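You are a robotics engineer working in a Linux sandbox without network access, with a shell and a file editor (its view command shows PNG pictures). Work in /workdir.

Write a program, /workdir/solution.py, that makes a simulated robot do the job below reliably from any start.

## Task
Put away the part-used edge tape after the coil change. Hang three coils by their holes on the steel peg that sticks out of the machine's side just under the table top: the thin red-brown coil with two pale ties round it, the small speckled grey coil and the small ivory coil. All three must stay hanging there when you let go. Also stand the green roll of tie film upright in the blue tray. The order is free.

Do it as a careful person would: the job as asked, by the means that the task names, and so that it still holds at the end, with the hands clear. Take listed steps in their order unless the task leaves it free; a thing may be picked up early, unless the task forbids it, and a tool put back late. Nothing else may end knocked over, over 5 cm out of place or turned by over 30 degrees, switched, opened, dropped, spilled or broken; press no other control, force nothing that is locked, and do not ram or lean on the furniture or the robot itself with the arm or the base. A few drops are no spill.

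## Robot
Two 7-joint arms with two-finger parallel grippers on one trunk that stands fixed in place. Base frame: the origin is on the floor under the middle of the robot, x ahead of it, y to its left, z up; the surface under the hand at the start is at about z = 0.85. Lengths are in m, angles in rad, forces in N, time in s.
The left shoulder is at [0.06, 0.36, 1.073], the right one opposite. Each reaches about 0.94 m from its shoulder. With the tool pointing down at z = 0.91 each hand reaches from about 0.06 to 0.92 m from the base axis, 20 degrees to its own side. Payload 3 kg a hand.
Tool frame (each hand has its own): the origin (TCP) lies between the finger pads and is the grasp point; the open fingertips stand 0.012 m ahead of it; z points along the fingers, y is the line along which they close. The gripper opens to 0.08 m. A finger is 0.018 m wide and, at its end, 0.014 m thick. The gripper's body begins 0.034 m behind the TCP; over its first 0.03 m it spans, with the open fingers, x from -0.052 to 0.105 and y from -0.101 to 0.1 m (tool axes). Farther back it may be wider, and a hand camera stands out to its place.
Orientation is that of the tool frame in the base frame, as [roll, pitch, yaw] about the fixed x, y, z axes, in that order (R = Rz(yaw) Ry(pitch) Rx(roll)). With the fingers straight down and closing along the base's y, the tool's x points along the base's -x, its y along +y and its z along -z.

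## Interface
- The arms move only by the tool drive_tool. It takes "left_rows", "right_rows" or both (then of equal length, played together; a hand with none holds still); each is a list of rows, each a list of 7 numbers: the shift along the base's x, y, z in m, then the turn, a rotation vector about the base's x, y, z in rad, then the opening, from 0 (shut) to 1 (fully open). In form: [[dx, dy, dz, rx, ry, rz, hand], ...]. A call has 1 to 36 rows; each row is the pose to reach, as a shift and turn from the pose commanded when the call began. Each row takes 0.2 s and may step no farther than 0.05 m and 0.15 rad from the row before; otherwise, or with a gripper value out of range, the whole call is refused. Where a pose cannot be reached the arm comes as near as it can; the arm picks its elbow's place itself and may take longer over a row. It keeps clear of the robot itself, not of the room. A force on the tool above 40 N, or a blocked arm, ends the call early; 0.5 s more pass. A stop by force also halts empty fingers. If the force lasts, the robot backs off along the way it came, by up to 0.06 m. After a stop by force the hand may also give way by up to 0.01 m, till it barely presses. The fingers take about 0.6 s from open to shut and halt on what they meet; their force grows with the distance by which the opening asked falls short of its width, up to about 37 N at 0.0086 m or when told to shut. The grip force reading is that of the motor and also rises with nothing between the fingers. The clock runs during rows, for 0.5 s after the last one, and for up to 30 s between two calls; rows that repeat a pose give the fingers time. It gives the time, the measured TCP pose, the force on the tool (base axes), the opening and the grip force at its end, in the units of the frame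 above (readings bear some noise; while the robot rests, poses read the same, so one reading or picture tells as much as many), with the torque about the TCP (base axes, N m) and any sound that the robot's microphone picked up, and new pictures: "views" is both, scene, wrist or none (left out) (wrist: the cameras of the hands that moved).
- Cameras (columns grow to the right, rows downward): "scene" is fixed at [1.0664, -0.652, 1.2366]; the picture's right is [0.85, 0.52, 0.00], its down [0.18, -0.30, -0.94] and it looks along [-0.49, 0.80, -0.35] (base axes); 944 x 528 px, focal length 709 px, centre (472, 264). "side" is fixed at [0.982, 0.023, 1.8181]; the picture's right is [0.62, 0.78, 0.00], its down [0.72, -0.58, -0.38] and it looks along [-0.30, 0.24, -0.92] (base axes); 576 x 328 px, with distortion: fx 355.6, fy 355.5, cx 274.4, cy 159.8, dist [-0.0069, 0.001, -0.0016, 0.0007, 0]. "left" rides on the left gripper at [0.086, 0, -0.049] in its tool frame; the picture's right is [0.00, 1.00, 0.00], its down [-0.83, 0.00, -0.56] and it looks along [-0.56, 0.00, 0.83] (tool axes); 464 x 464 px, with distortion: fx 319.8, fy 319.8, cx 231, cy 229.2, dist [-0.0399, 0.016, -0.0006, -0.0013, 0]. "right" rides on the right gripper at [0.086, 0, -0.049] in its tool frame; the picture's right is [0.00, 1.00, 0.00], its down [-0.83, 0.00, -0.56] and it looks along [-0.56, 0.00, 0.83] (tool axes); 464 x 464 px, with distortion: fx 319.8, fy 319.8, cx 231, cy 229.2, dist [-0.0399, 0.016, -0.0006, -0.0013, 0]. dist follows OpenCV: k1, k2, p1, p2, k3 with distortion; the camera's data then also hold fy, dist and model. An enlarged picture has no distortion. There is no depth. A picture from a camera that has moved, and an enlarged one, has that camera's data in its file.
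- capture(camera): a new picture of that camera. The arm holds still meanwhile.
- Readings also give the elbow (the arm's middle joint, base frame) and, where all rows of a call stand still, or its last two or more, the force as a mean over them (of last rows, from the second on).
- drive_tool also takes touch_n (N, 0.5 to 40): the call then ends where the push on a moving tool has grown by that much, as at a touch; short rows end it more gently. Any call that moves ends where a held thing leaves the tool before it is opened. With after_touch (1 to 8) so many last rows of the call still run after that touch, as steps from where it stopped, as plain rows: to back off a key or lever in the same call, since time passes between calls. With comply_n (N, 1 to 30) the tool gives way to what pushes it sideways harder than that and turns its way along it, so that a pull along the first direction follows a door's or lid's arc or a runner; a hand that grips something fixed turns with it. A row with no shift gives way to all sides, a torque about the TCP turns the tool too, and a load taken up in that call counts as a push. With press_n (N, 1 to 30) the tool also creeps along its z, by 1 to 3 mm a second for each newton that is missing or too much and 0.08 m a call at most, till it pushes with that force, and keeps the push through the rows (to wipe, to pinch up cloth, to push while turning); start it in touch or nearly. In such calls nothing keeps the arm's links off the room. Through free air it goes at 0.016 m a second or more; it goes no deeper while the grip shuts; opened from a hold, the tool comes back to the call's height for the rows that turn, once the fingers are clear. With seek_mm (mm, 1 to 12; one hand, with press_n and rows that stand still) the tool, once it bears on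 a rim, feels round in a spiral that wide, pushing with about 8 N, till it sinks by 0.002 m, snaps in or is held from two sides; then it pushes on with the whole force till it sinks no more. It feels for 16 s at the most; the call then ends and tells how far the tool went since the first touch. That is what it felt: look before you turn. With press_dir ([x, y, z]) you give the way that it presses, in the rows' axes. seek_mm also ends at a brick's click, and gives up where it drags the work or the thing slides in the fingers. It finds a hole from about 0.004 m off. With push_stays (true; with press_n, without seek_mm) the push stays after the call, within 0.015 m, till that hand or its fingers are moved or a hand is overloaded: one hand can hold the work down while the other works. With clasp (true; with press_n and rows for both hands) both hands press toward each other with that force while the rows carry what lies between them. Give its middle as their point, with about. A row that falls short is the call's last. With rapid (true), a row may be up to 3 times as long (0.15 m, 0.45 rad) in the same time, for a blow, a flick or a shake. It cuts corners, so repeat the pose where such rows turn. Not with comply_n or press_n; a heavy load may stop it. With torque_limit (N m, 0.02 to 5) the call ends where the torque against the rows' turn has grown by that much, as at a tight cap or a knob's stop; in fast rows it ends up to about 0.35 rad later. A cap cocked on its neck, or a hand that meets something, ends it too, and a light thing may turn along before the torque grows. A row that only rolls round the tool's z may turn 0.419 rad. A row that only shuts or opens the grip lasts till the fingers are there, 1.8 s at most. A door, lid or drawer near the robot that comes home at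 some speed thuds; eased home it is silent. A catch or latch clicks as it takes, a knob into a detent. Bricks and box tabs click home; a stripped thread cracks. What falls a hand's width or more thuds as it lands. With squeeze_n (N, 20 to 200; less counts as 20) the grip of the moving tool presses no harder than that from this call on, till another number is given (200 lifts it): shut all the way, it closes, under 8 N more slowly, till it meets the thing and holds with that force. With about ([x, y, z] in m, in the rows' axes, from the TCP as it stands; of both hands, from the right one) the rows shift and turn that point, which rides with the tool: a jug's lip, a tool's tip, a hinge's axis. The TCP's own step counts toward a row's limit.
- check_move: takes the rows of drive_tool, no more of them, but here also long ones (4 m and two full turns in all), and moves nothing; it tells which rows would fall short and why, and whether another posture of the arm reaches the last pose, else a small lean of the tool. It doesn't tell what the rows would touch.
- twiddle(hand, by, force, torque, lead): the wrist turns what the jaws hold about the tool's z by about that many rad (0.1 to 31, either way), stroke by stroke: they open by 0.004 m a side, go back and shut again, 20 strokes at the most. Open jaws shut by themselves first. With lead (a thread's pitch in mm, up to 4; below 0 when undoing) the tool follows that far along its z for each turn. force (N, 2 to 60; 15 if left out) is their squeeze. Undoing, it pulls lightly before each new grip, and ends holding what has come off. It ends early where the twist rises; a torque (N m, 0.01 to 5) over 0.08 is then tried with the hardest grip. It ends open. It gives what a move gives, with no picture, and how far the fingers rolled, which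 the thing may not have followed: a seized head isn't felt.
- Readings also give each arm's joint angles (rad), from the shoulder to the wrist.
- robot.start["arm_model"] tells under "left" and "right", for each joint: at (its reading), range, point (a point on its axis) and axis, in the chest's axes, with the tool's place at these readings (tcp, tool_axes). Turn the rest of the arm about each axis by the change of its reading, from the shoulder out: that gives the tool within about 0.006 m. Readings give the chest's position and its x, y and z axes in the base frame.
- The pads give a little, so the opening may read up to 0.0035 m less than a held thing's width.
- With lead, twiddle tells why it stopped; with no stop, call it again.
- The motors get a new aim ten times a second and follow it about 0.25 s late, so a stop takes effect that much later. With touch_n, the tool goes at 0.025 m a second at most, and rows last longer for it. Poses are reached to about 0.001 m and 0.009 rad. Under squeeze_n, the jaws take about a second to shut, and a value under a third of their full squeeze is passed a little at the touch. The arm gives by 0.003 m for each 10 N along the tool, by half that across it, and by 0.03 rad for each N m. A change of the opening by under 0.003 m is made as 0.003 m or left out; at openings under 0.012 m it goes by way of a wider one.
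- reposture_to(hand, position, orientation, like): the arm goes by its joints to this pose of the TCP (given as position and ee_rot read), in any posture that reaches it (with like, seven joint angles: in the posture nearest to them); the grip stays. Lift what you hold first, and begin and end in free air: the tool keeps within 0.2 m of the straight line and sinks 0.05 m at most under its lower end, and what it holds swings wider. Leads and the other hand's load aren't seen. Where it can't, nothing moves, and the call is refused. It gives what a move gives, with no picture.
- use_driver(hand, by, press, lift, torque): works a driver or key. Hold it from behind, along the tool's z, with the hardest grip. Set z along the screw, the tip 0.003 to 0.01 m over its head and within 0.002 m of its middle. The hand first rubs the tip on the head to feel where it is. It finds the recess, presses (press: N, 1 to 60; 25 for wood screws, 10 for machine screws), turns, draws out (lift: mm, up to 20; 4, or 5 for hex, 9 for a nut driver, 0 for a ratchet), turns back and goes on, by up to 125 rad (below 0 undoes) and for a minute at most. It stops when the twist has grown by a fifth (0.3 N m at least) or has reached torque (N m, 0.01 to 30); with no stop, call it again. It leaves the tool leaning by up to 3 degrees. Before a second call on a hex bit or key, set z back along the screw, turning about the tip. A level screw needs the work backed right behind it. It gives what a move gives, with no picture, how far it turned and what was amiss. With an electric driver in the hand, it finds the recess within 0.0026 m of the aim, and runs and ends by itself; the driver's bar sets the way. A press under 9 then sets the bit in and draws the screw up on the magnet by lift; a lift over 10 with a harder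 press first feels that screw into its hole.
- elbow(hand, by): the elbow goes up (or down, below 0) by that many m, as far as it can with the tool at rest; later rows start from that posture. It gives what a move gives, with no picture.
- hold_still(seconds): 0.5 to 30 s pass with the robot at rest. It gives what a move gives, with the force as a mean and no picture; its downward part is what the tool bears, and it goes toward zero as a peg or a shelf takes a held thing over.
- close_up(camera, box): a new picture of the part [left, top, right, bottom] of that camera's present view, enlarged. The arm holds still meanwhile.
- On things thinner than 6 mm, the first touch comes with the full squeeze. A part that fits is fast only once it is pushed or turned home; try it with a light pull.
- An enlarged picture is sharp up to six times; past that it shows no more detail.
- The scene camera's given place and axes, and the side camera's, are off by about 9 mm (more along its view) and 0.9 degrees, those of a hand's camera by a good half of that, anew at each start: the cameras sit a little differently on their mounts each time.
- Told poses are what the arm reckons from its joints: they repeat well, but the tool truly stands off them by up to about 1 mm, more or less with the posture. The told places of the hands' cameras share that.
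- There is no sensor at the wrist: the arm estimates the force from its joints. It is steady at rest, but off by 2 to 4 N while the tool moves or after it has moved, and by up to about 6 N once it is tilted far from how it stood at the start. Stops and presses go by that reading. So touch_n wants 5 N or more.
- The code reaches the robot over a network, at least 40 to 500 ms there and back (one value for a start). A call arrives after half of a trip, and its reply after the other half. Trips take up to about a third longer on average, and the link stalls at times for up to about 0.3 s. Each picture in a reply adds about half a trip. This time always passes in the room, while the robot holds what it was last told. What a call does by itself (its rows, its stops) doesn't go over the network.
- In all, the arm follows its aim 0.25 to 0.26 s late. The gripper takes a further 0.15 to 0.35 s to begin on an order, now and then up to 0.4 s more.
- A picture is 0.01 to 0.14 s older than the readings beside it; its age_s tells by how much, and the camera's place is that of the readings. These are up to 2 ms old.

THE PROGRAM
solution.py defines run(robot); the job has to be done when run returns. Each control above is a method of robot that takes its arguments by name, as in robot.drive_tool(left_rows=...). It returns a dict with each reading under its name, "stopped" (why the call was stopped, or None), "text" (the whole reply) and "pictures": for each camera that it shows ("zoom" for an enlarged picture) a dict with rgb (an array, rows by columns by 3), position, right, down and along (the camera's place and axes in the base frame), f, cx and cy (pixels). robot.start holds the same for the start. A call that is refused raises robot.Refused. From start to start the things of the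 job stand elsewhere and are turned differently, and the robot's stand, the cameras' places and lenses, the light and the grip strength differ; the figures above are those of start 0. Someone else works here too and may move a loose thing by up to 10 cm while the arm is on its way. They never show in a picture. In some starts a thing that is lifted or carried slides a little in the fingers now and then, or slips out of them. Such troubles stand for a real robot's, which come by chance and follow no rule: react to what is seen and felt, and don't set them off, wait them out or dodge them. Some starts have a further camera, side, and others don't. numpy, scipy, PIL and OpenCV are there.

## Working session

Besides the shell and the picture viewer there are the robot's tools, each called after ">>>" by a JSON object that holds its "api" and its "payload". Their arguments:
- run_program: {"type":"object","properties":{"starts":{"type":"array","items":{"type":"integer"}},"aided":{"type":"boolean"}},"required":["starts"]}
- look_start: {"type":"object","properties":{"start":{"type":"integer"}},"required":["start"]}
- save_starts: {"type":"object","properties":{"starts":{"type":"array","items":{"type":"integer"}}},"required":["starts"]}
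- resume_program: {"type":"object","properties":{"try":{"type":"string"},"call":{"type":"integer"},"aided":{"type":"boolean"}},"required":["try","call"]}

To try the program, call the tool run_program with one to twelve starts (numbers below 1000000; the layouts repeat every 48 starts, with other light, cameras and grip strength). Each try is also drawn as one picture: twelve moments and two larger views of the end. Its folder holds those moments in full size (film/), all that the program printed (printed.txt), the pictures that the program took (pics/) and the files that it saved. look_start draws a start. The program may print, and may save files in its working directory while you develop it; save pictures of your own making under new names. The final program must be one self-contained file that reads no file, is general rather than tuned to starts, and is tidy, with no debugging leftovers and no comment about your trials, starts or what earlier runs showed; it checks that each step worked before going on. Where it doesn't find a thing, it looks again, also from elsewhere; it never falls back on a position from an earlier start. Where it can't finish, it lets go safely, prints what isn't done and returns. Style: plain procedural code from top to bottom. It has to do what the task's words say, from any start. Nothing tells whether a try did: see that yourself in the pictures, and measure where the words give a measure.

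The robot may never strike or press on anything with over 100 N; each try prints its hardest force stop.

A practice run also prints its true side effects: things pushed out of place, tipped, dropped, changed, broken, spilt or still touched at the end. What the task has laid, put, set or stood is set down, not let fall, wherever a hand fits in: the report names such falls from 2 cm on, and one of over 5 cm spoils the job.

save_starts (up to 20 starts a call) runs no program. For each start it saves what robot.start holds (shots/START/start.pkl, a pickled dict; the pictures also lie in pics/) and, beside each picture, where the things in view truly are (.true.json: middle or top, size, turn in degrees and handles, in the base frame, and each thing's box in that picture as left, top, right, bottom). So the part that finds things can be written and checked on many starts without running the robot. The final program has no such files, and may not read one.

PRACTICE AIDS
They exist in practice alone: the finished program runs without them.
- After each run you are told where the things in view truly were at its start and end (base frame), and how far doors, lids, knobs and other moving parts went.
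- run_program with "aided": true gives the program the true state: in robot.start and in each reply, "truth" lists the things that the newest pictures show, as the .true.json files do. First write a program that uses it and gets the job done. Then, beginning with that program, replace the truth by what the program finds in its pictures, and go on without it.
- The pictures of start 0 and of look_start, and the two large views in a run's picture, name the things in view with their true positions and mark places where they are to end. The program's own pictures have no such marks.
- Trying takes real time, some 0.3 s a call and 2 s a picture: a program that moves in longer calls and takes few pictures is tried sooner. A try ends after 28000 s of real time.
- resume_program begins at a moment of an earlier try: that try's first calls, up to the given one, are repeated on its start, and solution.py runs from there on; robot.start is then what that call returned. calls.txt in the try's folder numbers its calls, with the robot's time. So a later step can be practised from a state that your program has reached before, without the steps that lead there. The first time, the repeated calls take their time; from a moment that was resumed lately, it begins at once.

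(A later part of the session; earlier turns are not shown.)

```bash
        if fit > 0.16 and name not in found and all(np.linalg.norm(centre - other) > 0.07 for other in found.values()):
            found[name] = centre
            report('coil', name, centre, fit)  #DEV
    return found


def apparent_top(pic, name, centre):
    """Where a lying coil's upper face seems to be if its distance is judged by its size."""
    top = centre + COILS[name]["height"] * UP
    score, sight = ring_scorer(pic, top), tool_axes(pic["right"], top - pic["position"])
    shift, _ = climb(lambda shifts: score(COILS[name], top + shifts @ sight.T), np.zeros(3),
                     np.array([0.004, 0.004, 0.02]))
    return top + sight @ shift


def shows_hanging(pic, name, depth):
    """Whether this coil hangs on the peg, with its near face about that far behind the stud."""
    ring, frame = COILS[name], peg_axes() * (1, -1, -1)
    expected = on_peg(depth, -ring["inner"])
    score = ring_scorer(pic, expected, frame)
    starts = expected + np.arange(-0.018, 0.019, 0.006)[:, None] * frame[:, 2]
    fit = max(climb(lambda tops: score(ring, tops), start, 0.004, 4)[1] for start in starts)
    report('hanging', name, expected, fit)  #DEV
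    return fit > 0.18


# ---------------------------------------------------------------- finding the peg

def table_edges(pic):
    """The two plainest straight edges between the pale table top and the dark room: a point and the way inward."""
    points = grid(in_view(pic), 0.45, 0.003)
    pixels = project(pic, points)
    shown = ndimage.minimum_filter(sample(pic["clear"], pixels), 5) > 0.99
    slope = np.dstack(np.gradient(sample(log_colours(pic).mean(2), pixels))[::-1])[shown]
    points, lines = points[shown], []
    for inward in circle(360):
        steps = np.round(points @ inward / 0.003).astype(int)
        contrast = np.convolve(np.bincount(steps - steps.min(), slope @ inward[:2]), np.ones(3), "same")
        best = steps.min() + np.argmax(contrast)
        lines.append((contrast.max(), points[np.abs(steps - best) <= 1].mean(0), inward))
    contrasts = np.array([found[0] for found in lines])
    peaks = np.flatnonzero(contrasts == ndimage.maximum_filter1d(contrasts, 61, mode="wrap"))
    return [lines[i][1:] for i in peaks[np.argsort(-contrasts[peaks])[:2]]]


def find_rod(pic):
    """A bright rod that sticks out under an edge of the table: its free end and the way inward; else None."""
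    brightness, rods = log_colours(pic).mean(2), []
    for point, inward in table_edges(pic):
        side = np.cross(UP, inward)
        points = (point - PEG_DEPTH * UP + np.arange(-0.5, 0.5, 0.002)[:, None, None] * side
                  + np.arange(-0.22, 0.1, 0.004)[:, None] * inward)
        lanes = [project(pic, points + s * side) for s in (0, -0.014, 0.014)]
        on, left, right = (sample(brightness, lane) for lane in lanes)
        shown = np.min([sample(pic["clear"], lane) for lane in lanes], 0) > 0.99
        ridge = np.clip(shown * (on - np.maximum(left, right)), 0, 0.3) / 0.3
        windows = np.lib.stride_tricks.sliding_window_view(ridge, 30, axis=1)
        fits = windows[..., 6:].mean(2) - windows[..., :6].mean(2)
        row, column = np.unravel_index(np.argmax(fits), fits.shape)
        rods.append((fits[row, column], points[row, column + 6], inward))
    fit, end, inward = max(rods, key=lambda rod: rod[0])
    report('rod', 'peg', end, fit)  #DEV
    return (end, inward) if fit > 0.45 else None


def find_stud(pics, near):
    """The top of the stud at the peg's free end, from close pictures taken from several sides; else None."""
    fields = [edges(pic, 2.0) for pic in pics]

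    def score(tops):
        rims = tops[:, None] + STUD_RADIUS * circle(20)
        return np.mean([edge_match(field, project(pic, rims)).mean(1) for pic, field in zip(pics, fields)], 0)
    layers = [grid(near + z * UP, 0.05, 0.0025).reshape(-1, 3) for z in np.arange(-0.03, 0.03, 0.003)]
    tops = np.array([layer[np.argmax(score(layer))] for layer in layers])
    top, fit = climb(score, tops[np.argmax(score(tops))], 0.003)
    report('stud', 'peg', top, fit)  #DEV
    return top if fit > 0.25 else None


def peg_axes():
    """The tool's axes for hanging a coil: x up, y to the right and z along the rod, toward the machine."""
    inward = world["inward"]
    return tool_axes(np.cross(inward, UP), np.cos(PEG_RISE) * inward - np.sin(PEG_RISE) * UP)


def on_peg(depth, above=0.0, right=0.0):
    """A point so far behind the stud, above the rod's upper side and to its right."""
    return places["stud"] + peg_axes() @ (above - STUD_HEIGHT, right, depth)


def inside_edge(p):
    """How far points lie inside the edge of the table under which the peg is."""
    return (p - on_peg(PEG_LENGTH)) @ world["inward"]


# ---------------------------------------------------------------- finding the roll, the tray and what is round them

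def tints(pic):
    """Per pixel, how much greener, bluer and warmer it is than the table top."""
    colours = log_colours(pic)
    brightness = colours.mean(2)
    pale = brightness >= np.percentile(brightness, 60)
    r, g, b = np.moveaxis(colours - np.median(colours[pale], 0), 2, 0)
    return (g - np.maximum(r, b)) * pic["clear"], (b - r) * (b > g - 0.05) * pic["clear"], (r - b) * pic["clear"]


def blobs(mask):
    """The pixels of the three largest patches in a mask."""
    labels, _ = ndimage.label(ndimage.binary_opening(mask))
    sizes = np.bincount(labels.ravel())[1:]
    return [np.argwhere(labels == i + 1)[:, ::-1] for i in np.argsort(-sizes)[:3] if sizes[i] > 150]


def fit_outline(pic, blob, body, yaws=(0,)):
    """Place and yaw on the table at which a convex body covers a patch, and the mean gap between their outlines."""
    ways = circle(32)[:, :2].T
    extremes = blob[np.argmax(blob @ ways, 0)]
    extents = np.sum(extremes * ways.T, 1) + 0.5
    cut_off = sample(pic["clear"], (extremes + 3 * ways.T)[None])[0] < 0.99
    middle = cast(pic, [extremes.mean(0)], TABLE + body[:, 2].mean())[0]
    scale = pic["f"] / ((middle - pic["position"]) @ pic["along"])

    def score(tries):
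        turned = np.einsum("nij,kj->nki", Rotation.from_euler("z", tries[:, 3:]).as_matrix(), body)
        gaps = (np.max(project(pic, turned + tries[:, None, :3]) @ ways, 1) - extents) / scale
        gaps = np.abs(np.where(cut_off, np.minimum(gaps, 0), gaps))
        return -np.minimum(gaps, 0.012).sum(1) / (np.sum(~cut_off) + 1)
    spread = np.array([0.03, 0.03, 0, 0.5 * (len(yaws) > 1)])
    best, fit = max((climb(score, np.r_[middle[:2], TABLE, yaw], spread) for yaw in yaws), key=lambda found: found[1])
    return best[:3], best[3], -fit if cut_off.mean() < 0.45 else np.inf


def roll_points():
    """The outline of the standing roll, about its centre."""
    return np.vstack([(ROLL_RADIUS - bevel) * circle(16) + end * (ROLL_HEIGHT / 2 - 0.003 + bevel) * UP
                      for bevel in (0, 0.003) for end in (-1, 1)])


def tray_points():
    return np.array([np.r_[corner * (TRAY_HALF - 0.01) + 0.01 * way[:2], z]
                     for corner in product((-1, 1), (-1, 1)) for way in circle(8) for z in (0, TRAY_RIM)])


def in_tray(p):
    return "tray" in places and bool(np.all(np.abs((p - places["tray"]) @ world["tray axes"])[:2] < TRAY_HALF))


def find_roll(pic):
    """The roll's centre and axis, standing or lying, on the table or in the tray; else None."""
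    green, rolls = tints(pic)[0], []
    for blob, lying in product(blobs(green > 0.17)[:1], (False, True)):
        body, height, yaws = ((roll_points()[:, ::-1], ROLL_RADIUS, (0, 0.8, 1.6, 2.4)) if lying
                              else (roll_points(), ROLL_HEIGHT / 2, (0,)))
        foot, yaw, gap = fit_outline(pic, blob, body + height * UP, yaws)
        if in_tray(foot):
            height += TRAY_FLOOR
            foot, yaw, gap = fit_outline(pic, blob, body + height * UP, yaws)
        centre, axis = foot + height * UP, turn(UP, yaw)[:, 0] if lying else UP
        facing = unit(pic["position"] - centre) @ axis
        core = project(pic, centre + np.sign(facing) * ROLL_HEIGHT / 2 * axis)
        core_missing = abs(facing) > 0.5 and sample(green, core[None, None])[0, 0] > 0.17
        rolls.append((gap + 0.002 * core_missing, centre, axis))
    gap, centre, axis = min(rolls, key=lambda roll: roll[0], default=(np.inf, None, None))
    if rolls: report('roll' if axis[2] else 'lying', 'roll', centre, 100 * gap)  #DEV
    return (centre, axis) if gap < 0.004 else None


def find_tray(pic):
    """The middle of the tray's foot and the tray's axes; else None."""
    for blob in blobs(tints(pic)[1] > 0.25):
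        foot, yaw, gap = fit_outline(pic, blob, tray_points(), (0, 0.8, 1.6, 2.4))
        if gap < 0.004:
            report('tray', 'tray', foot, 100 * gap)  #DEV
            return foot, turn(UP, yaw)
    return None


def find_jar(pic):
    """The foot of the jar, by its blue lid; else None."""
    blue = tints(pic)[1]
    blank_out(pic, blue, places["tray"] + 1.05 * tray_points() @ world["tray axes"].T)
    lid = np.vstack([LID["outer"] * circle(16) + z * UP for z in (LID["height"] - 0.015, LID["height"])])
    fits = [fit_outline(pic, blob, lid) for blob in blobs(blue > 0.25)]
    foot, _, gap = min(fits, key=lambda fit: fit[2], default=(None, 0, np.inf))
    if fits: report('jar', 'jar', foot, 100 * gap)  #DEV
    return foot if gap < 0.004 else None


def find_cup(pic, jar):
    """The foot of the steel cup beside the jar, by its rim; else None."""
    field = edges(pic, 1.5)

    def score(feet):
        rims = feet[:, None] + CUP["outer"] * circle(24) + CUP["height"] * UP
        return edge_match(field, project(pic, rims)).mean(1)
    feet = grid(jar, 0.15, 0.003).reshape(-1, 3)
    feet = feet[np.linalg.norm(feet - jar, axis=1) > JAR["outer"] + CUP["outer"]]
    foot, fit = climb(score, feet[np.argmax(score(feet))], np.array([0.003, 0.003, 0]), 4)
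    report('cup', 'cup', foot, fit)  #DEV
    return foot if fit > 0.3 else None


def find_clutter(pic):
    """Points on the wooden and other warm-coloured things on the table, but for coils and what is in the tray."""
    pixels = 3 * np.argwhere(tints(pic)[2][::3, ::3] > 0.45)[:, ::-1]
    points = cast(pic, pixels, TABLE + CLUTTER_HEIGHT / 2) if len(pixels) else []
    coils = [(places[name], ring["outer"] + 0.025) for name, ring in COILS.items() if name in places]
    points = [p[:2] for p in points if not in_tray(p) and all(np.linalg.norm(p - c) > r for c, r in coils)]
    return cKDTree(np.reshape(points, (-1, 2)))
E
cat > dev/p_look.py <<'E'


# ---------------------------------------------------------------- looking

def picture(robot, hand):
    pic = dict(robot.capture(camera=hand)["pictures"][hand])
    pic.update({key: np.array(pic[key], float) for key in ("position", "right", "down", "along")})
    pic["position"] += camera_axes(pic) @ arms[hand]["camera_shift"]
    pic["clear"] = clear_of_fingers(pic, *pose(hand), width(hand))
    keep(hand, pic)  #DEV
    return pic


def look(robot, hand, target, distance, heading=None, from_above=False):
    """A picture of a place: aslant, along the heading, or straight down; from nearer where the arm is too short."""
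    make_way_for(robot, hand)
    arm, out = arms[hand], outward(hand, target)
    heading = out if heading is None else heading
    if from_above:
        axes = tool_axes(np.cross(heading, UP), -arm["view"][0] * heading - arm["view"][2] * UP)
    else:
        axes = tool_axes(np.cross(UP, heading), -UP)
    p = target - axes @ (arm["camera"] + distance * arm["view"])
    spots = (p - back * out for back in (0, 0.03, 0.06, -0.04, 0.1, -0.08, 0.15, 0.2, 0.3))
    opening[hand] = 1.0
    travel(robot, hand, next((spot for spot in spots if posture(hand, spot, axes) is not None), p), axes)
    if width(hand) < 0.075:
        set_fingers(robot, hand, 0.08)
    return picture(robot, hand)


def loose_coils():
    return [name for name in COILS if name not in world["done"]]


def observe(pic, near=None, half=0.0):
    """Note where the picture shows the tray, the roll and, within `half` of `near`, the coils; name what it shows."""
    seen = {} if near is None else find_coils(pic, loose_coils(), near, half)
    tray = find_tray(pic)
    if tray:
        seen["tray"], world["tray axes"] = tray
    places.update(seen)
    roll = find_roll(pic)
    if roll:
        seen["roll"], world["roll axis"] = roll
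    places.update(seen)
    return set(seen)


def survey(robot, wanted):
    """Look over the table from one place after another till these things have been seen."""
    for name in wanted:
        places.pop(name, None)
    for hand, x, y in LOOKOUTS:
        pic = look(robot, hand, np.array([x, y, TABLE]), 0.6, np.array([1.0, 0, 0]))
        observe(pic, in_view(pic), 0.36)
        if all(name in places for name in wanted):
            return


def calibrate(robot, hand):
    """Measure how far a hand's camera sits off its told place, by looking at one coil from two sides."""
    names = sorted((name for name in COILS if name in places), key=lambda n: np.linalg.norm(places[n] - shoulder(hand)))
    for name in names:
        rows, tops = [], []
        for swing in (-0.9, 0.9):
            pic = look(robot, hand, places[name], 0.33, turn(UP, swing) @ outward(hand, places[name]))
            if name in observe(pic, places[name], 0.12):
                rows.append(np.hstack([np.eye(3, 2), -camera_axes(pic)]))
                tops.append(apparent_top(pic, name, places[name]) - (TABLE + COILS[name]["height"]) * UP)
        if len(rows) == 2:
            shift = np.linalg.lstsq(np.vstack(rows), np.hstack(tops), rcond=None)[0][2:]
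            report('shift', hand, shift, 0)  #DEV
            if np.linalg.norm(shift) < 0.025:
                arms[hand]["camera_shift"] += shift
                return


def locate_peg(robot):
    """Find the peg from afar, then measure its stud from close by."""
    for hand, x, y in LOOKOUTS + LOOKOUTS:
        if hand != "right":
            continue
        rise(robot, hand)
        pic = look(robot, hand, np.array([x, y, TABLE]), 0.6, np.array([1.0, 0, 0]))
        rod = find_rod(pic)
        if rod is None:
            continue
        observe(pic, in_view(pic), 0.36)
        end, inward = rod
        near = end + STUD_HEIGHT * UP
        pics = [look(robot, hand, near + 0.02 * inward, 0.22, turn(UP, swing) @ inward) for swing in (-0.8, 0, 0.8)]
        stud = find_stud(pics, near)
        if stud is not None:
            places["stud"], world["inward"], world["clutter"] = stud, inward, find_clutter(pic)
            return rise(robot, hand)
    raise Setback("the peg wasn't found")


def locate_coil(robot, hand, name):
    """Look where the coil was last seen, then round there, then everywhere; True if it lies on the table."""
    if name in places:
        last = places[name]
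        for distance, swing in ((0.33, 0), (0.48, 0.6), (0.48, -0.6)):
            pic = look(robot, hand, last, distance, turn(UP, swing) @ outward(hand, last))
            if name in observe(pic, last, distance / 2):
                return True
    survey(robot, [name])
    return name in places


def locate_roll(robot):
    """Find roll and tray from above, and what stands round them."""
    for swing in (0, 0.5, -0.5, 0):
        if "roll" not in places or "tray" not in places:
            survey(robot, ["roll", "tray"])
        if "roll" not in places or "tray" not in places:
            break
        middle = at_height((places["roll"] + places["tray"]) / 2, TABLE)
        pic = look(robot, "left", middle, 0.48, turn(UP, swing) @ outward("left", middle), from_above=True)
        if {"roll", "tray"} <= observe(pic):
            world["clutter"], jar = find_clutter(pic), find_jar(pic)
            if jar is not None:
                places["jar"], cup = jar, find_cup(pic, jar)
                places.update({} if cup is None else {"cup": cup})
            return
        if swing < 0:
            del places["roll"]
    raise Setback("the roll or the tray wasn't found")
E
cat > dev/p_plan.py <<'E'


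# ---------------------------------------------------------------- choosing grips and ways

def hand_points(gap):
    """Points on the hand's outline, in the tool frame; the first eight are the fingertips."""
    fingers = [(x, side * (gap / 2 + y), z) for y, z in ((0, 0.012), (0.014, 0.012), (0.02, -0.012), (0.026, -0.034))
               for x in (-0.009, 0.009) for side in (-1, 1)]
    body = [(side * x, y, z) for x, z in ((0.018, -0.034), (0.029, -0.04), (0.03, -0.07), (0.03, -0.1))
            for y in np.linspace(-0.101, 0.101, 11) for side in (-1, 1)]
    camera = list(product((-0.052, 0.065, 0.105), (-0.022, 0.022), (-0.036, -0.08)))
    wrist = [way + z * UP for way in 0.055 * circle(8) for z in (-0.12, -0.165, -0.21)]
    return np.array(fingers + body + camera + wrist)


def room(points, apart_from):
    """How far points are from the nearest thing on the table, one thing left out."""
    height = points[..., 2] - TABLE
    gaps = np.full(height.shape, 1.0)
    for name, shape in OBSTACLES:
        if name in places and name != apart_from:
            out = np.linalg.norm(points[..., :2] - places[name][:2], axis=-1)
            beside = np.maximum(out - shape["outer"], shape.get("inner", -1) - out)
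            gaps = np.minimum(gaps, np.maximum(beside, height - shape["height"]))
    if "tray" in places:
        local = (points - places["tray"]) @ world["tray axes"]
        beside = np.abs(np.max(np.abs(local[..., :2]) - TRAY_HALF + 0.002, axis=-1)) - 0.002
        gaps = np.minimum(gaps, np.maximum(beside, height - TRAY_RIM))
    low = height < CLUTTER_HEIGHT + 0.02
    if "clutter" in world and low.any():
        beside = world["clutter"].query(points[low][:, :2], distance_upper_bound=0.03)[0]
        gaps[low] = np.minimum(gaps[low], np.maximum(beside, height[low] - CLUTTER_HEIGHT))
    return gaps


def stand_off(p, axes):
    """Where the hand waits before it goes in to a grip, and where it goes after letting go."""
    return p - 0.05 * axes[..., 2] + 0.02 * UP


def spare_reach(hand, p, axes):
    """How much farther the arm could stretch at these poses."""
    to_wrist = p - 0.2104 * axes[:, :, 2] - shoulder(hand)
    along = np.sum(to_wrist * axes[:, :, 2], 1)
    return 0.7187 - np.hypot(along, np.sqrt(np.sum(to_wrist ** 2, 1) - along ** 2) - 0.088)


def grip_costs(hand, name, p, axes, gap):
    """0 for grips with room round the hand, more for tight ones, infinite for those that can't be had."""
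    costs = np.full(len(p), np.inf)
    points = p[:, None] + np.einsum("nij,kj->nki", axes, hand_points(gap))
    able = (points[:, :8, 2].min(1) > TABLE + 0.0015) & (points[:, 8:, 2].min(1) > TABLE + 0.008)
    able &= np.minimum(spare_reach(hand, p, axes), spare_reach(hand, stand_off(p, axes), axes)) > 0.002
    if able.any():
        way_in = (stand_off(p, axes) - p)[able, None]
        gaps = np.min([room(points[able] + s * way_in, name).min(1) for s in (0, 0.33, 0.66, 1)], 0)
        costs[able] = np.where(gaps > -0.01, 0.02 - np.minimum(gaps, 0.02), np.inf)
    for failed_p, failed_axes in world["failed grips"]:
        alike = (np.linalg.norm(p - failed_p, axis=1) < 0.03) & (np.einsum("nij,ij->n", axes, failed_axes) > 2.9)
        costs += 0.01 * alike
    return costs


def arm_is_clear(hand, q, name):
    points = forward(hand, q)[2]
    spine = np.vstack([np.linspace(points[3], points[5], 12), np.linspace(points[5], points[6], 3)])
    return min(room(spine, name).min(), spine[:, 2].min() - TABLE) > 0.067


def reaches(hand, q, path, name):
    """Whether the arm can go from this posture along a path."""
    for p, axes in path:
        q = inverse(hand, p, axes, q)
        if q is None or not arm_is_clear(hand, q, name):
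            return False
    return True


def raised(grip, lift):
    return grip[0] + lift * UP, grip[1]


def least_lift(hand, name, body, grip, goal, lowest):
    """The least height at which a thing, given by points on it, can be carried from a grip to a goal; else None."""
    p, axes = grip
    high = (overhead(hand, stand_off(p, axes)), axes)
    q = posture(hand, *high)
    if q is None or not reaches(hand, q, [(stand_off(p, axes), axes), grip], name):
        return None
    points = np.vstack([(body - p) @ axes, hand_points(0.06)])
    needed = min(0.011, room(p + points @ axes.T, name).min() - 0.001)
    for lift in (lowest, 0.06, 0.1, 0.15):
        path = line(raised(grip, lift), raised(goal, lift), 0.03)
        swept = np.array([at + points @ turned.T for at, turned in path])
        if room(swept, name).min() > needed and swept[..., 2].min() > TABLE + 0.008:
            return lift if reaches(hand, q, [grip] + path + [goal], name) else None
    return None


def coil_gap(name):
    return COILS[name]["wall"] + 0.034


def coil_grip(hand, name, centre, out, lean=0.0):
    """The pose for a grip on a lying coil's wall, with the coil's centre in the direction `out`."""
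    height = max(COILS[name]["grasp"], 0.014 + (coil_gap(name) / 2 + 0.014) * np.sin(lean))
    return (at_height(centre - mid_radius(name) * out, TABLE + height),
            tool_axes(out if hand == "left" else -out, np.sin(lean) * out - np.cos(lean) * UP))


def plan_coil(hand, name, centre, out, leans):
    """A grip on the coil from which it can be carried to `centre`: grip, goal and lift; else None."""
    ring, start = COILS[name], places[name]
    choices = list(product(np.arange(-8, 9) * 0.2, leans))
    grips = [coil_grip(hand, name, start, turn(UP, angle) @ outward(hand, start), lean) for angle, lean in choices]
    p, axes = map(np.array, zip(*grips))
    costs = grip_costs(hand, name, p, axes, coil_gap(name)) + np.abs(choices) @ (0.003, 0.04)
    costs[p[:, 2] > TABLE + ring["height"] + 0.005] = np.inf
    for i in np.argsort(costs)[:np.isfinite(costs).sum()]:
        goal = coil_grip(hand, name, centre, out, choices[i][1])
        lift = least_lift(hand, name, start + ring["outer"] * circle(32), grips[i], goal, 0.045)
        if lift is not None:
            return grips[i], goal, lift
    return None


def free_spot(name, radius, wish):
    """The free place on the table behind the peg at which `wish` is least."""
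    inward, side = world["inward"], np.cross(UP, world["inward"])
    spots = [at_height(on_peg(PEG_LENGTH), TABLE) + (radius + 0.015 + u) * inward + v * side
             for u in np.arange(0, 0.26, 0.02) for v in np.arange(-0.1, 0.19, 0.02)]
    disc = np.vstack([share * radius * circle(24) for share in (0.3, 0.65, 1)])
    return min(spots, key=lambda spot: wish(spot) - 20 * min(room(spot + disc, name).min(), 0.02))


def roll_holds():
    """Ways to hold the standing roll, as poses about its centre before any turn round its axis, and their costs."""
    holds = []
    for tilt, short, up in product(np.radians([-40, -30, 0, 15, 25, 35, 45, 55, 65, 75, 90]),
                                   (0, 0.005, 0.01, 0.015), (0, 0.014, 0.021, 0.027)):
        axes = tool_axes(np.array([0.0, -1, 0]), np.array([np.sin(tilt), 0, -np.cos(tilt)]))
        holds.append((np.array([-short, 0, up]), axes, 0.004 * abs(tilt) + 0.6 * short + 0.3 * abs(up - 0.021)))
    holds.append((np.array([-0.005, 0, 0]), tool_axes(UP, np.array([1.0, 0, 0])), 0.02))
    return [hold for hold in holds if np.min((roll_points() - hold[0]) @ hold[1][:, 2]) > -0.031]


def roll_grips(holds, centre, axis):
    """Poses and costs for each hold (rows) at each turn round the axis (columns) of a roll that stands or lies."""
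    frames = [np.eye(3)] if axis[2] else [tool_axes(UP, axis), tool_axes(UP, -axis)]
    spins = np.array([frame @ turn(UP, angle) for frame in frames for angle in np.arange(48) * np.pi / 24])
    p = np.array([centre + spins @ hold[0] for hold in holds])
    axes = np.array([spins @ hold[1] for hold in holds])
    costs = grip_costs("left", "roll", p.reshape(-1, 3), axes.reshape(-1, 3, 3), 0.08).reshape(p.shape[:2])
    askew = np.abs(axes[..., 1] @ outward("left", centre)) + np.abs(axes[..., 2, 1])
    return p, axes, costs + 0.002 * askew


def plan_roll():
    """A grip on the roll and where to take it: best into the tray, else upright onto a free spot, else to lie
    there so that it can be stood up. Gives grip, goal, lift and whether the goal is the tray; else None."""
    holds, centre, axis = roll_holds(), places["roll"], world["roll axis"]
    p, axes, costs = roll_grips(holds, centre, axis)
    costs += np.array([hold[2] for hold in holds])[:, None]
    body = centre + roll_points() @ (np.eye(3) if axis[2] else tool_axes(UP, axis)).T
    spot = free_spot("roll", 0.11, lambda c: np.linalg.norm(c - places["tray"])
                     + 3 * abs(np.linalg.norm(level(c - shoulder("left"))) - 0.62))
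    targets = [(places["tray"] + (TRAY_FLOOR + ROLL_HEIGHT / 2) * UP, UP, 0.02), (spot + ROLL_HEIGHT / 2 * UP, UP, 0.08)]
    if not axis[2]:
        targets.append((spot + ROLL_RADIUS * UP, outward("left", spot), 0.08))
    for place, place_axis, most in targets:
        goal_p, goal_axes, goal_costs = roll_grips(holds, place, place_axis)
        swing = np.arccos(np.clip((np.einsum("hsij,htij->hst", axes, goal_axes) - 1) / 2, -1, 1))
        totals = costs[:, :, None] + goal_costs[:, None] + 0.002 * swing
        for _ in range(150):
            h, s, t = np.unravel_index(np.argmin(totals), totals.shape)
            if totals[h, s, t] > most:
                break
            grip, goal = (p[h, s], axes[h, s]), (goal_p[h, t], goal_axes[h, t])
            lift = least_lift("left", "roll", body, grip, goal, 0.015)
            if lift is not None:
                report('plan', 'roll', np.r_[holds[h][0], np.arccos(-holds[h][1][2, 2]), lift, costs[h, s], goal_costs[h, t], _], totals[h, s, t])  #DEV
                return grip, goal, lift, in_tray(place)
            totals[h, s] += 0.001
            totals[h, s, t] = np.inf
    return None
E
cat > dev/p_job.py <<'E'


# ---------------------------------------------------------------- taking, carrying and setting down

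def approach(robot, hand, grip, gap):
    """Bring the open hand to wait before a grip, and take a picture there."""
    p, axes = grip
    make_way_for(robot, hand)
    travel(robot, hand, overhead(hand, stand_off(p, axes)), axes)
    opening[hand] = gap / 0.08
    if not move(robot, hand, stand_off(p, axes)):
        world["failed grips"].append(grip)
        raise Setback("the hand didn't get down to it")
    return picture(robot, hand)


def take(robot, hand, p, widths, squeeze):
    """Go in by feel and shut the fingers; the opening must come to lie between the two widths."""
    waiting, gap = aim[hand], 0.08 * opening[hand]
    axes = waiting[1]
    for force in (7, 10):
        if feel(robot, hand, p, axes, force) or np.linalg.norm(pose(hand)[0] - p) < 0.005:
            set_fingers(robot, hand, 0, squeeze_n=squeeze)
            if widths[0] < width(hand) < widths[1]:
                return held.update(hand=hand, width=width(hand), gap=gap, trail=[aim[hand]])
            break
    world["failed grips"].append((p, axes))
    set_fingers(robot, hand, gap)
    move(robot, hand, *waiting, step=0.02)
    raise Setback("the grip failed")


def holding():
    return bool(held) and width(held["hand"]) > held["width"] - 0.007


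def carry(robot, path, **options):
    """Follow a path with a thing in the hand; True if nothing hindered it."""
    hand = held["hand"]
    free = follow(robot, hand, path, **options)
    reached = len(path) if free else np.argmin([np.linalg.norm(p - aim[hand][0]) for p, _ in path])
    held["trail"] += line(held["trail"][-1], path[0], 0.02) + path[1:reached]
    if not holding():
        raise Setback("it slipped out of the fingers")
    return free


def carry_to(robot, goal, step):
    if not carry(robot, line(aim[held["hand"]], goal, step)):
        raise Setback("the way was blocked")


def carry_by_feel(robot, goal, force):
    return carry(robot, line(aim[held["hand"]], goal, 0.007), touch_n=force)


def carry_across(robot, goal, lift):
    carry_to(robot, raised(aim[held["hand"]], lift), 0.02)
    carry_to(robot, raised(goal, lift), 0.03)


def let_go(robot):
    hand = held["hand"]
    set_fingers(robot, hand, held["gap"])
    held.clear()
    move(robot, hand, stand_off(*aim[hand]), step=0.02)
    rise(robot, hand)


def set_down(robot, goal):
    """Lower the held thing till it bears, and let go if that is at the height where it should."""
    for force, slack in ((6, 0.004), (10, 0.016)):
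        carry_by_feel(robot, raised(goal, -0.006), force)
        if pose(held["hand"])[0][2] < goal[0][2] + slack:
            return let_go(robot)
    raise Setback("something lies where it was to be set down")


def recover(robot):
    """After a setback: take what is still held back to where it was picked up, and get the hands clear."""
    if held:
        hand, start, way_back = held["hand"], held["trail"][0], held["trail"][::-1]
        if holding():
            way_back = list(takewhile(lambda at: np.linalg.norm(at[0] - start[0]) > 0.014, way_back))
        else:
            set_fingers(robot, hand, held["gap"])
            way_back = list(takewhile(lambda at: at[0][2] < TABLE or inside_edge(at[0]) < -0.15, way_back))
        if way_back:
            follow(robot, hand, line(aim[hand], way_back[0], 0.02) + way_back[1:])
        if holding():
            feel(robot, hand, *raised(start, -0.004))
            let_go(robot)
        held.clear()
    for hand in PARK:
        rise(robot, hand)


# ---------------------------------------------------------------- the coils

def take_coil(robot, hand, name, grip):
    """Take a coil by its wall, if a last close look shows it where it was."""
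    ring, expected = COILS[name], places[name]
    seen = find_coils(approach(robot, hand, grip, coil_gap(name)), [name], expected, 0.03)
    if name not in seen or np.linalg.norm(seen[name] - expected) > 0.012:
        raise Setback("it is no longer where it was")
    take(robot, hand, grip[0] + seen[name] - expected, (ring["wall"] - 0.005, ring["wall"] + 0.006), 200)
    overhang = 0.05 - inside_edge(seen[name])
    if overhang > 0:
        carry(robot, line(aim[hand], (aim[hand][0] + overhang * world["inward"] + 0.002 * UP, grip[1]), 0.015))


def bring_nearer(robot, name):
    """With the left hand, lay a coil where the right hand reaches it."""
    spot = free_spot(name, COILS[name]["outer"], lambda c: max(np.linalg.norm(c - shoulder(hand)) for hand in PARK))
    plan = locate_coil(robot, "left", name) and plan_coil("left", name, spot, outward("left", spot), (0, 0.14, 0.28))
    if not plan:
        return False
    grip, goal, lift = plan
    take_coil(robot, "left", name, grip)
    carry_across(robot, goal, lift)
    set_down(robot, goal)
    places[name] = spot
    return True


def before_peg():
    """The right hand's pose over the floor before the peg, from which it swings down to it."""
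    return at_height(on_peg(-0.11, right=0.05), TABLE + 0.15), tool_axes(-world["inward"], -UP)


def swing_path(goal, like=None):
    """The right hand's way between pointing down before the peg and pointing along it."""
    q = posture("right", *goal) if like is None else inverse("right", *goal, like)
    if q is None:
        raise Setback("the peg is out of reach")
    path = joint_line("right", joints("right"), q)
    return line(aim["right"], path[0], 0.03) + path[1:-1] + [goal]


def free_length():
    """How much of the peg, counted from the stud, the next coil may use."""
    return PEG_LENGTH - 0.006 - sum(COILS[name]["height"] + 0.007 for name in COILS if name in world["done"])


def thread(robot, name, grasp):
    """Pass the held coil over the stud, lower it onto the rod, slide it to its place and let go."""
    ring = COILS[name]

    def at(depth, above):
        return on_peg(depth - grasp, above - ring["inner"], mid_radius(name)), peg_axes()

    def lower(depth):
        """The height at which the coil comes to bear on the peg; else None."""
        touched = not carry_by_feel(robot, at(depth, -0.022), 6)
        return (pose("right")[0] - at(depth, 0)[0]) @ peg_axes()[:, 0] if touched else None

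    def push(depth, above):
        """How deep the coil gets at this height."""
        carry_by_feel(robot, at(depth, above), 7)
        return (pose("right")[0] - at(0, above)[0]) @ peg_axes()[:, 2]

    if not carry(robot, swing_path(at(-0.06, 0.034), HANGING_POSTURE)):
        raise Setback("the way to the peg was blocked")
    carry_to(robot, at(-0.015, 0.034), 0.02)
    past_stud = ring["height"] + 0.018
    depth = push(past_stud, 0.034)
    if depth < past_stud - 0.012:
        raise Setback("it caught on the peg")
    above = lower(depth)
    if above is None:
        carry_to(robot, at(depth, 0.028), 0.015)
        depth = push(depth + 0.02, 0.028)
        above = lower(depth)
    for _ in range(3):
        if above is None:
            raise Setback("it didn't come to bear on the peg")
        carry_to(robot, at(depth, above + 0.006), 0.01)
        depth, before = push(max(depth, free_length()), above + 0.006), above
        above = lower(depth)
        report('thread', name, np.array([depth, free_length(), before, -1 if above is None else above]), 0)  #DEV
        if above is not None and above > before - 0.007:
            break
    else:
        raise Setback("it didn't settle on the peg")
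    set_fingers(robot, "right", held["gap"])
    held.clear()
    move(robot, "right", *at(-0.06, above), step=0.02)
    return depth - ring["height"]


def hangs(robot, name, depth):
    """Look at the peg from the front: does the coil hang there? Then swing the hand up again."""
    opening["right"] = 1.0
    follow(robot, "right", swing_path((on_peg(-0.14, 0.012, 0.04), peg_axes()), HANGING_POSTURE))
    hanging = shows_hanging(picture(robot, "right"), name, depth)
    follow(robot, "right", swing_path(before_peg()))
    rise(robot, "right")
    return hanging


def hang_coil(robot, name):
    """One try at a coil; True once it hangs."""
    if "stud" not in places:
        locate_peg(robot)
    edge = at_height(on_peg(PEG_LENGTH, right=0.05), TABLE) + 0.09 * world["inward"]

    def plan(leans):
        return plan_coil("right", name, edge, world["inward"], leans)
    if name in places and not plan((0,)) and name not in world["brought"] and bring_nearer(robot, name):
        world["brought"].add(name)
    if not locate_coil(robot, "right", name):
        make_way_for(robot, "right")
        travel(robot, "right", *before_peg())
        return hangs(robot, name, free_length() - COILS[name]["height"])
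    chosen = plan((0,)) or plan((0.14, 0.28))
    if not chosen:
        world["brought"].discard(name)
        raise Setback("the right hand can't take it where it lies")
    grip, goal, lift = chosen
    take_coil(robot, "right", name, grip)
    carry_across(robot, goal, lift)
    carry_to(robot, before_peg(), 0.04)
    if not hangs(robot, name, thread(robot, name, grip[0][2] - TABLE)):
        raise Setback("it isn't seen hanging")
    return True


# ---------------------------------------------------------------- the roll

def stand_roll(robot, name):
    """One move with the roll; True once it has been set down in the tray and is seen to stand there."""
    locate_roll(robot)
    expected, axis = places[name], world["roll axis"]
    if world["set in tray"] and axis[2] and in_tray(expected):
        return True
    world["set in tray"] = False
    plan = plan_roll()
    if plan is None:
        raise Setback("there is no way to take it where it is")
    grip, goal, lift, into_tray = plan
    seen = find_roll(approach(robot, "left", grip, 0.08))
    if seen is None or np.linalg.norm(seen[0] - expected) > 0.012 or abs(seen[1] @ axis) < 0.97:
        raise Setback("it is no longer where it was")
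    take(robot, "left", grip[0] + seen[0] - expected, (2 * ROLL_RADIUS - 0.008, ROLL_HEIGHT + 0.003), 25)
    carry_across(robot, goal, lift)
    set_down(robot, goal)
    places[name], world["set in tray"] = at_height(goal[0], expected[2]), into_tray
    return False


# ---------------------------------------------------------------- the job

def attempt(robot, step, *details):
    """Run a step; after a setback make things safe and give False."""
    try:
        return step(robot, *details)
    except (Setback, robot.Refused) as why:
        print("setback (%s): %s" % (" ".join([step.__name__, *details]), why))
        recover(robot)
        return False


def get_bearings(robot):
    survey(robot, [*COILS, "roll", "tray"])
    for hand in PARK:
        calibrate(robot, hand)
    return True


def run(robot):
    note(robot.start)
    held.clear()
    places.clear()
    world.clear()
    world.update({"done": [], "brought": set(), "failed grips": [], "set in tray": False})
    for hand in PARK:
        arms[hand], aim[hand], opening[hand] = read_arm(robot.start, hand), pose(hand), 1.0
    begin(robot)  #DEV

    any(attempt(robot, get_bearings) for _ in range(3))
    attempt(robot, locate_peg)
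    peg = places.get("stud", shoulder("right"))
    order = sorted(COILS, key=lambda name: np.linalg.norm(places.get(name, 9 * UP) - peg))
    for name, step in [(name, hang_coil) for name in order] + [("roll", stand_roll)]:
        for tries in range(10):
            if attempt(robot, step, name):
                world["done"].append(name)
                if name in COILS:
                    places.pop(name, None)
                break
            if tries > 0 and name not in places:
                break
    for hand in PARK:
        attempt(robot, park, hand)

    for name in COILS:
        if name not in world["done"]:
            print("not done: the %s coil doesn't hang on the peg" % name)
    if "roll" not in world["done"]:
        print("not done: the green roll doesn't stand in the tray")
    finish(robot)  #DEV
E
cat > dev/p_trace.py <<'E'


import pickle as _pickle, traceback as _tb
_log = open('trace.txt', 'w')
_print = print
_LOG = []
_TR = {}
_NAMES = {'red': 'red-brown tape coil', 'grey': 'small grey tape coil', 'ivory': 'small ivory tape coil', 'roll': 'green tie film roll', 'tray': 'offcut tray', 'peg': 'coil peg'}
def print(*a, **k):
    _print(*a, file=_log, flush=True)
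    _print(*a)
def _f(a, n=3): return ' '.join('%.*f' % (n, x) for x in a)
def trace(hand, goal, reply):
    p, R = pose(hand)
    who = [f.name for f in _tb.extract_stack()[:-1] if f.name not in ('follow', 'move', 'carry', 'run', 'attempt', '<genexpr>')][-2:]
    _print('  %s t%.0f %s p %s e %.1f/%.3f q %s F %s w %.4f g%.0f %s' % (hand[0], readings['t'], '>'.join(who), _f(p), 1000 * np.linalg.norm(p - goal[0]),
          np.linalg.norm(rotvec(R @ goal[1].T)), _f(joints(hand), 2), _f(readings[hand + '_wrist_force'], 0), width(hand), readings[hand + '_grip_force'],
          (reply['stopped'] or '')[:110]), [l[:110] for l in reply['text'].split('\n') if 'sound' in l or 'reach' in l or 'heard' in l] or '', file=_log, flush=True)
def keep(hand, pic):
    who = [f.name for f in _tb.extract_stack()[:-2] if f.name not in ('look', '<listcomp>')][-1]
    _LOG.append(dict(tag=who, hand=hand, pic={k: v for k, v in pic.items() if k != 'clear'}, pose=pose(hand), width=width(hand), known=dict(_TR), shift=arms[hand]['camera_shift'].copy()))
    _print('PIC', len(_LOG) - 1, who, hand, file=_log, flush=True)
def report(kind, name, value, fit):
    t = _TR.get(_NAMES.get(name))
    err = ''
    if t is not None and kind not in ('plan', 'thread'):
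        d = value - np.array(t.get('centre', t.get('top')))
        if name == 'peg': d = np.array([[.7071, .7071, 0], [-.7071, .7071, 0], [0, 0, 1]]) @ d
        err = 'err ' + _f(1000 * d, 0)
    _print('SEE', kind, name, _f(value), '%.2f' % fit, err, file=_log, flush=True)
def begin(robot):
    capture = robot.capture
    def wrapped(camera):
        r = capture(camera=camera)
        for t in r.get('truth') or []: _TR[t['name']] = t
        return r
    robot.capture = wrapped
    for t in robot.start.get('truth') or []: _TR[t['name']] = t
def finish(robot):
    _pickle.dump((_LOG, dict(places), {k: v for k, v in world.items()}), open('log2.pkl', 'wb'))
    _print('t %.0f, %d pictures' % (readings['t'], len(_LOG)))
E
cat > dev/build.sh <<'E'
#!/bin/bash
# build.sh dev | final
cd /workdir
cat dev/p_head.py > /tmp/all.py; sed -n '1,$p' dev/p_motion.py >> /tmp/all.py; cat dev/p_see.py dev/p_look.py dev/p_plan.py dev/p_job.py >> /tmp/all.py
if [ "$1" = final ]; then grep -v '#DEV' /tmp/all.py > solution.py; else cat /tmp/all.py dev/p_trace.py $2 > solution.py; fi
python3 -c "import ast;ast.parse(open('solution.py').read())" && wc -l solution.py
E
chmod +x dev/build.sh; head -8 dev/p_motion.py; dev/build.sh dev; python3 -m pyflakes solution.py 2>&1 | head
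```

```text
# ---------------------------------------------------------------- geometry

def unit(a):
    return np.asarray(a, float) / np.linalg.norm(a)


def level(a):
1277 solution.py
python3.13: No module named pyflakes
```

>>> {"api": "run_program", "payload": {"starts": [0], "aided": true}}

```text
start 0: the program ran to its end; ended at 334 s after 139 calls; force stops 0; side effects: none; picture: runs/011_start0/film.png
truly, at the start (base frame, m): red-brown tape coil middle [0.527, 0.228, 0.861], turned 130.0 degrees; coil peg top [0.578, -0.059, 0.757], turned -45.0 degrees; small grey tape coil middle [0.774, -0.013, 0.859], turned -23.0 degrees; small ivory tape coil middle [0.816, 0.308, 0.866], turned 122.0 degrees; green tie film roll middle [0.913, 0.489, 0.886], turned -65.0 degrees; offcut tray top [0.742, 0.571, 0.854], turned 130.0 degrees; hard felt pad middle [0.933, 0.113, 0.862], turned -55.0 degrees; part label middle [0.976, -0.113, 0.868], turned -135.0 degrees; oak drawer panel middle [0.976, -0.113, 0.859], turned -135.0 degrees
truly, at the end (base frame, m): red-brown tape coil middle [0.584, -0.052, 0.658], turned 157.0 degrees; coil peg top [0.578, -0.059, 0.757], turned -45.0 degrees; small grey tape coil middle [0.602, -0.034, 0.679], turned 128.0 degrees; small ivory tape coil middle [0.56, -0.076, 0.693], turned 142.0 degrees; green tie film roll middle [0.741, 0.57, 0.891], turned -65.0 degrees; offcut tray top [0.742, 0.571, 0.854], turned 130.0 degrees
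truly, parts that move: edge cleaner spray bottle trigger turns from 0 (shut) to 20 (open) degrees: -0 at the start, -0 to -0 on the way, -0 at the end
setback (hang_coil ivory): it is no longer where it was
t 334, 26 pictures
```

View /workdir/runs/011_start0/film.png

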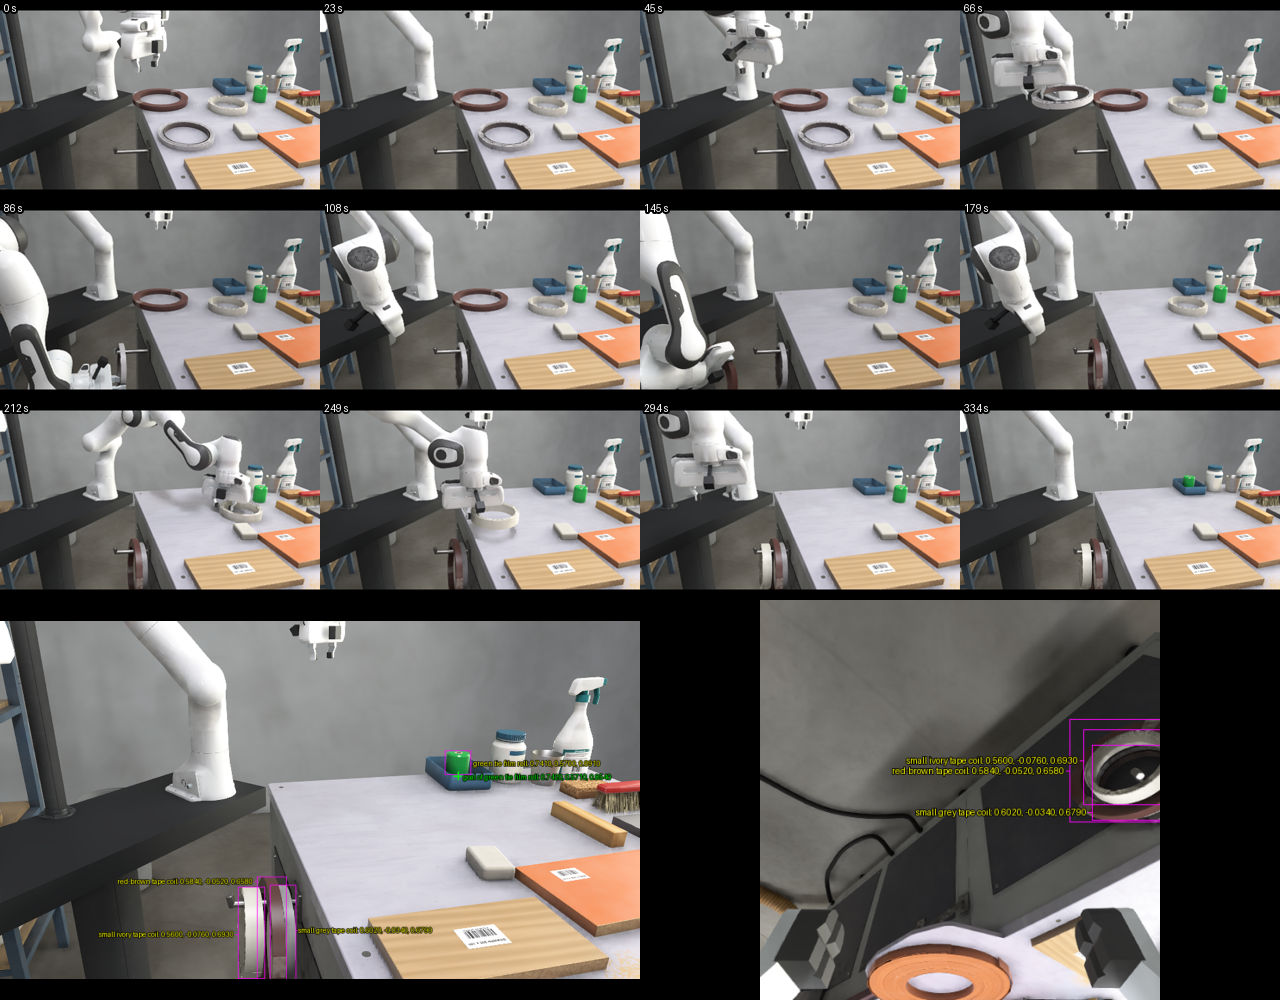

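```bash
cd /workdir && cut -c1-175 runs/011_start0/trace.txt | sed 's/ q [-0-9. ]* F/ F/' | awk '!/^  /{print} /^  /{ if ($0 ~ /stopped/ || $8+0>1.5) print }' | head -150
```

```text
PIC 0 survey right
SEE coil red 0.528 0.234 0.850 0.50 err 1 6 -11
SEE coil grey 0.781 -0.010 0.850 0.46 err 7 3 -9
PIC 1 survey left
SEE coil red 0.533 0.226 0.850 0.47 err 6 -2 -11
SEE coil ivory 0.827 0.308 0.850 0.34 err 11 0 -16
SEE tray tray 0.758 0.576 0.850 0.25 err 16 5 -4
SEE roll roll 0.930 0.492 0.886 0.10 err 17 3 0
PIC 2 calibrate left
SEE coil red 0.528 0.223 0.850 0.32 err 1 -5 -11
PIC 3 calibrate left
SEE coil red 0.530 0.232 0.850 0.36 err 3 4 -11
SEE roll roll 0.933 0.504 0.886 0.11 err 20 15 0
SEE shift left -0.000 -0.005 0.001 0.00 
PIC 4 calibrate right
SEE coil red 0.535 0.232 0.850 0.20 err 8 4 -11
PIC 5 calibrate right
SEE coil red 0.520 0.234 0.850 0.23 err -7 6 -11
SEE shift right -0.000 -0.004 0.006 0.00 
PIC 6 locate_peg right
SEE rod peg 0.543 -0.086 0.757 0.99 err -44 6 0
SEE coil red 0.525 0.230 0.850 0.50 err -2 2 -11
SEE coil grey 0.774 -0.011 0.850 0.44 err 0 2 -9
PIC 7 locate_peg right
PIC 8 locate_peg right
PIC 9 locate_peg right
SEE stud peg 0.536 -0.101 0.775 0.47 err -60 0 18
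PIC 10 locate_coil right
SEE coil grey 0.773 -0.012 0.850 0.45 err -1 1 -9
PIC 11 approach right
SEE coil grey 0.774 -0.012 0.850 0.47 err 0 1 -9
  r t86 lower>carry_by_feel p 0.606 -0.150 0.681 e 18.4/0.008 F -1 2 -0 w 0.0186 g37 stopped in row 10 (right hand): the force on the to
  r t93 lower>carry_by_feel p 0.659 -0.098 0.675 e 19.2/0.008 F -2 2 -2 w 0.0184 g36 stopped in row 4 (right hand): the force on the too
SEE thread grey 0.111 0.112 -0.004 -0.003 0.00 
PIC 12 hangs right
SEE hanging grey 0.595 -0.041 0.679 0.37 err -7 -7 -0
PIC 13 locate_coil right
SEE coil red 0.526 0.228 0.850 0.41 err -1 0 -11
SEE tray tray 0.751 0.585 0.850 0.12 err 9 14 -4
SEE roll roll 0.916 0.492 0.886 0.15 err 3 3 0
PIC 14 approach right
SEE coil red 0.528 0.230 0.850 0.30 err 1 2 -11
  r t158 lower>carry_by_feel p 0.627 -0.170 0.663 e 25.0/0.009 F -0 3 -5 w 0.0276 g37 stopped in row 9 (right hand): the force on the to
  r t164 lower>carry_by_feel p 0.661 -0.135 0.660 e 26.3/0.003 F -2 2 -5 w 0.0276 g37 stopped in row 4 (right hand): the force on the too
SEE thread red 0.088 0.087 0.003 0.004 0.00 
PIC 15 hangs right
SEE hanging red 0.575 -0.062 0.657 0.34 err -9 -10 -1
PIC 16 locate_coil left
SEE coil ivory 0.813 0.311 0.850 0.31 err -3 3 -16
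SEE roll roll 0.912 0.491 0.886 0.05 err -1 2 0
PIC 17 approach left
SEE coil ivory 0.856 0.285 0.850 0.24 err -6 -1 -16
setback (hang_coil ivory): it is no longer where it was
PIC 18 locate_coil left
SEE coil ivory 0.878 0.279 0.850 0.33 err -1 2 -16
SEE roll roll 0.913 0.491 0.886 0.05 err -0 2 0
PIC 19 approach left
SEE coil ivory 0.879 0.281 0.850 0.37 err 0 4 -16
  l t222 set_down>carry_by_feel p 0.503 0.191 0.869 e 5.7/0.002 F -0 1 0 w 0.0178 g37 stopped in row 11 (left hand): the force on the to
PIC 20 locate_coil right
SEE coil ivory 0.570 0.163 0.850 0.33 err -2 2 -16
SEE roll roll 0.915 0.493 0.886 0.14 err 2 4 0
PIC 21 approach right
SEE coil ivory 0.573 0.163 0.850 0.35 err 1 2 -16
  r t272 lower>carry_by_feel p 0.606 -0.137 0.690 e 21.0/0.009 F -1 2 -0 w 0.0172 g37 stopped in row 10 (right hand): the force on the t
  r t275 lower>carry_by_feel p 0.611 -0.134 0.690 e 21.6/0.006 F -0 3 -3 w 0.0172 g37 stopped in row 3 (right hand): the force on the to
SEE thread ivory 0.057 0.058 -0.001 -0.000 0.00 
PIC 22 hangs right
SEE hanging ivory 0.548 -0.089 0.691 0.28 err -12 -13 -2
PIC 23 locate_roll left
SEE tray tray 0.741 0.571 0.850 0.14 err -1 -0 -4
SEE roll roll 0.913 0.488 0.886 0.07 err 0 -1 0
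SEE jar jar 0.848 0.651 0.850 0.06 
SEE cup cup 0.939 0.685 0.850 0.50 
SEE plan roll 0.000 0.000 0.021 0.436 0.060 0.003 0.001 0.000 0.00 
PIC 24 approach left
SEE roll roll 0.914 0.489 0.886 0.04 err 1 0 0
  l t323 set_down>carry_by_feel p 0.742 0.571 0.912 e 6.4/0.003 F -1 -2 -0 w 0.0588 g22 stopped in row 14 (left hand): the force on th
PIC 25 locate_roll left
SEE tray tray 0.741 0.571 0.850 0.15 err -1 -0 -4
SEE roll roll 0.740 0.570 0.891 0.17 err -1 -0 0
SEE jar jar 0.849 0.650 0.850 0.08 
SEE cup cup 0.938 0.686 0.850 0.46 
```

```bash
cd /workdir && ls runs/011_start0 runs/011_start0/film | head -40; cat runs/011_start0/printed.txt | tail -5; tail -3 runs/011_start0/calls.txt | cut -c1-300
```

```text
runs/011_start0:
calls.txt
film
film.png
log2.pkl
pics
printed.txt
solution.py
trace.txt

runs/011_start0/film:
00_0s.png
01_23s.png
02_45s.png
03_66s.png
04_86s.png
05_108s.png
06_145s.png
07_179s.png
08_212s.png
09_249s.png
10_294s.png
11_334s.png
setback (hang_coil ivory): it is no longer where it was
t 334, 26 pictures
137 329.7 s reposture_to
138 329.9 s capture
139 334.4 s reposture_to
```

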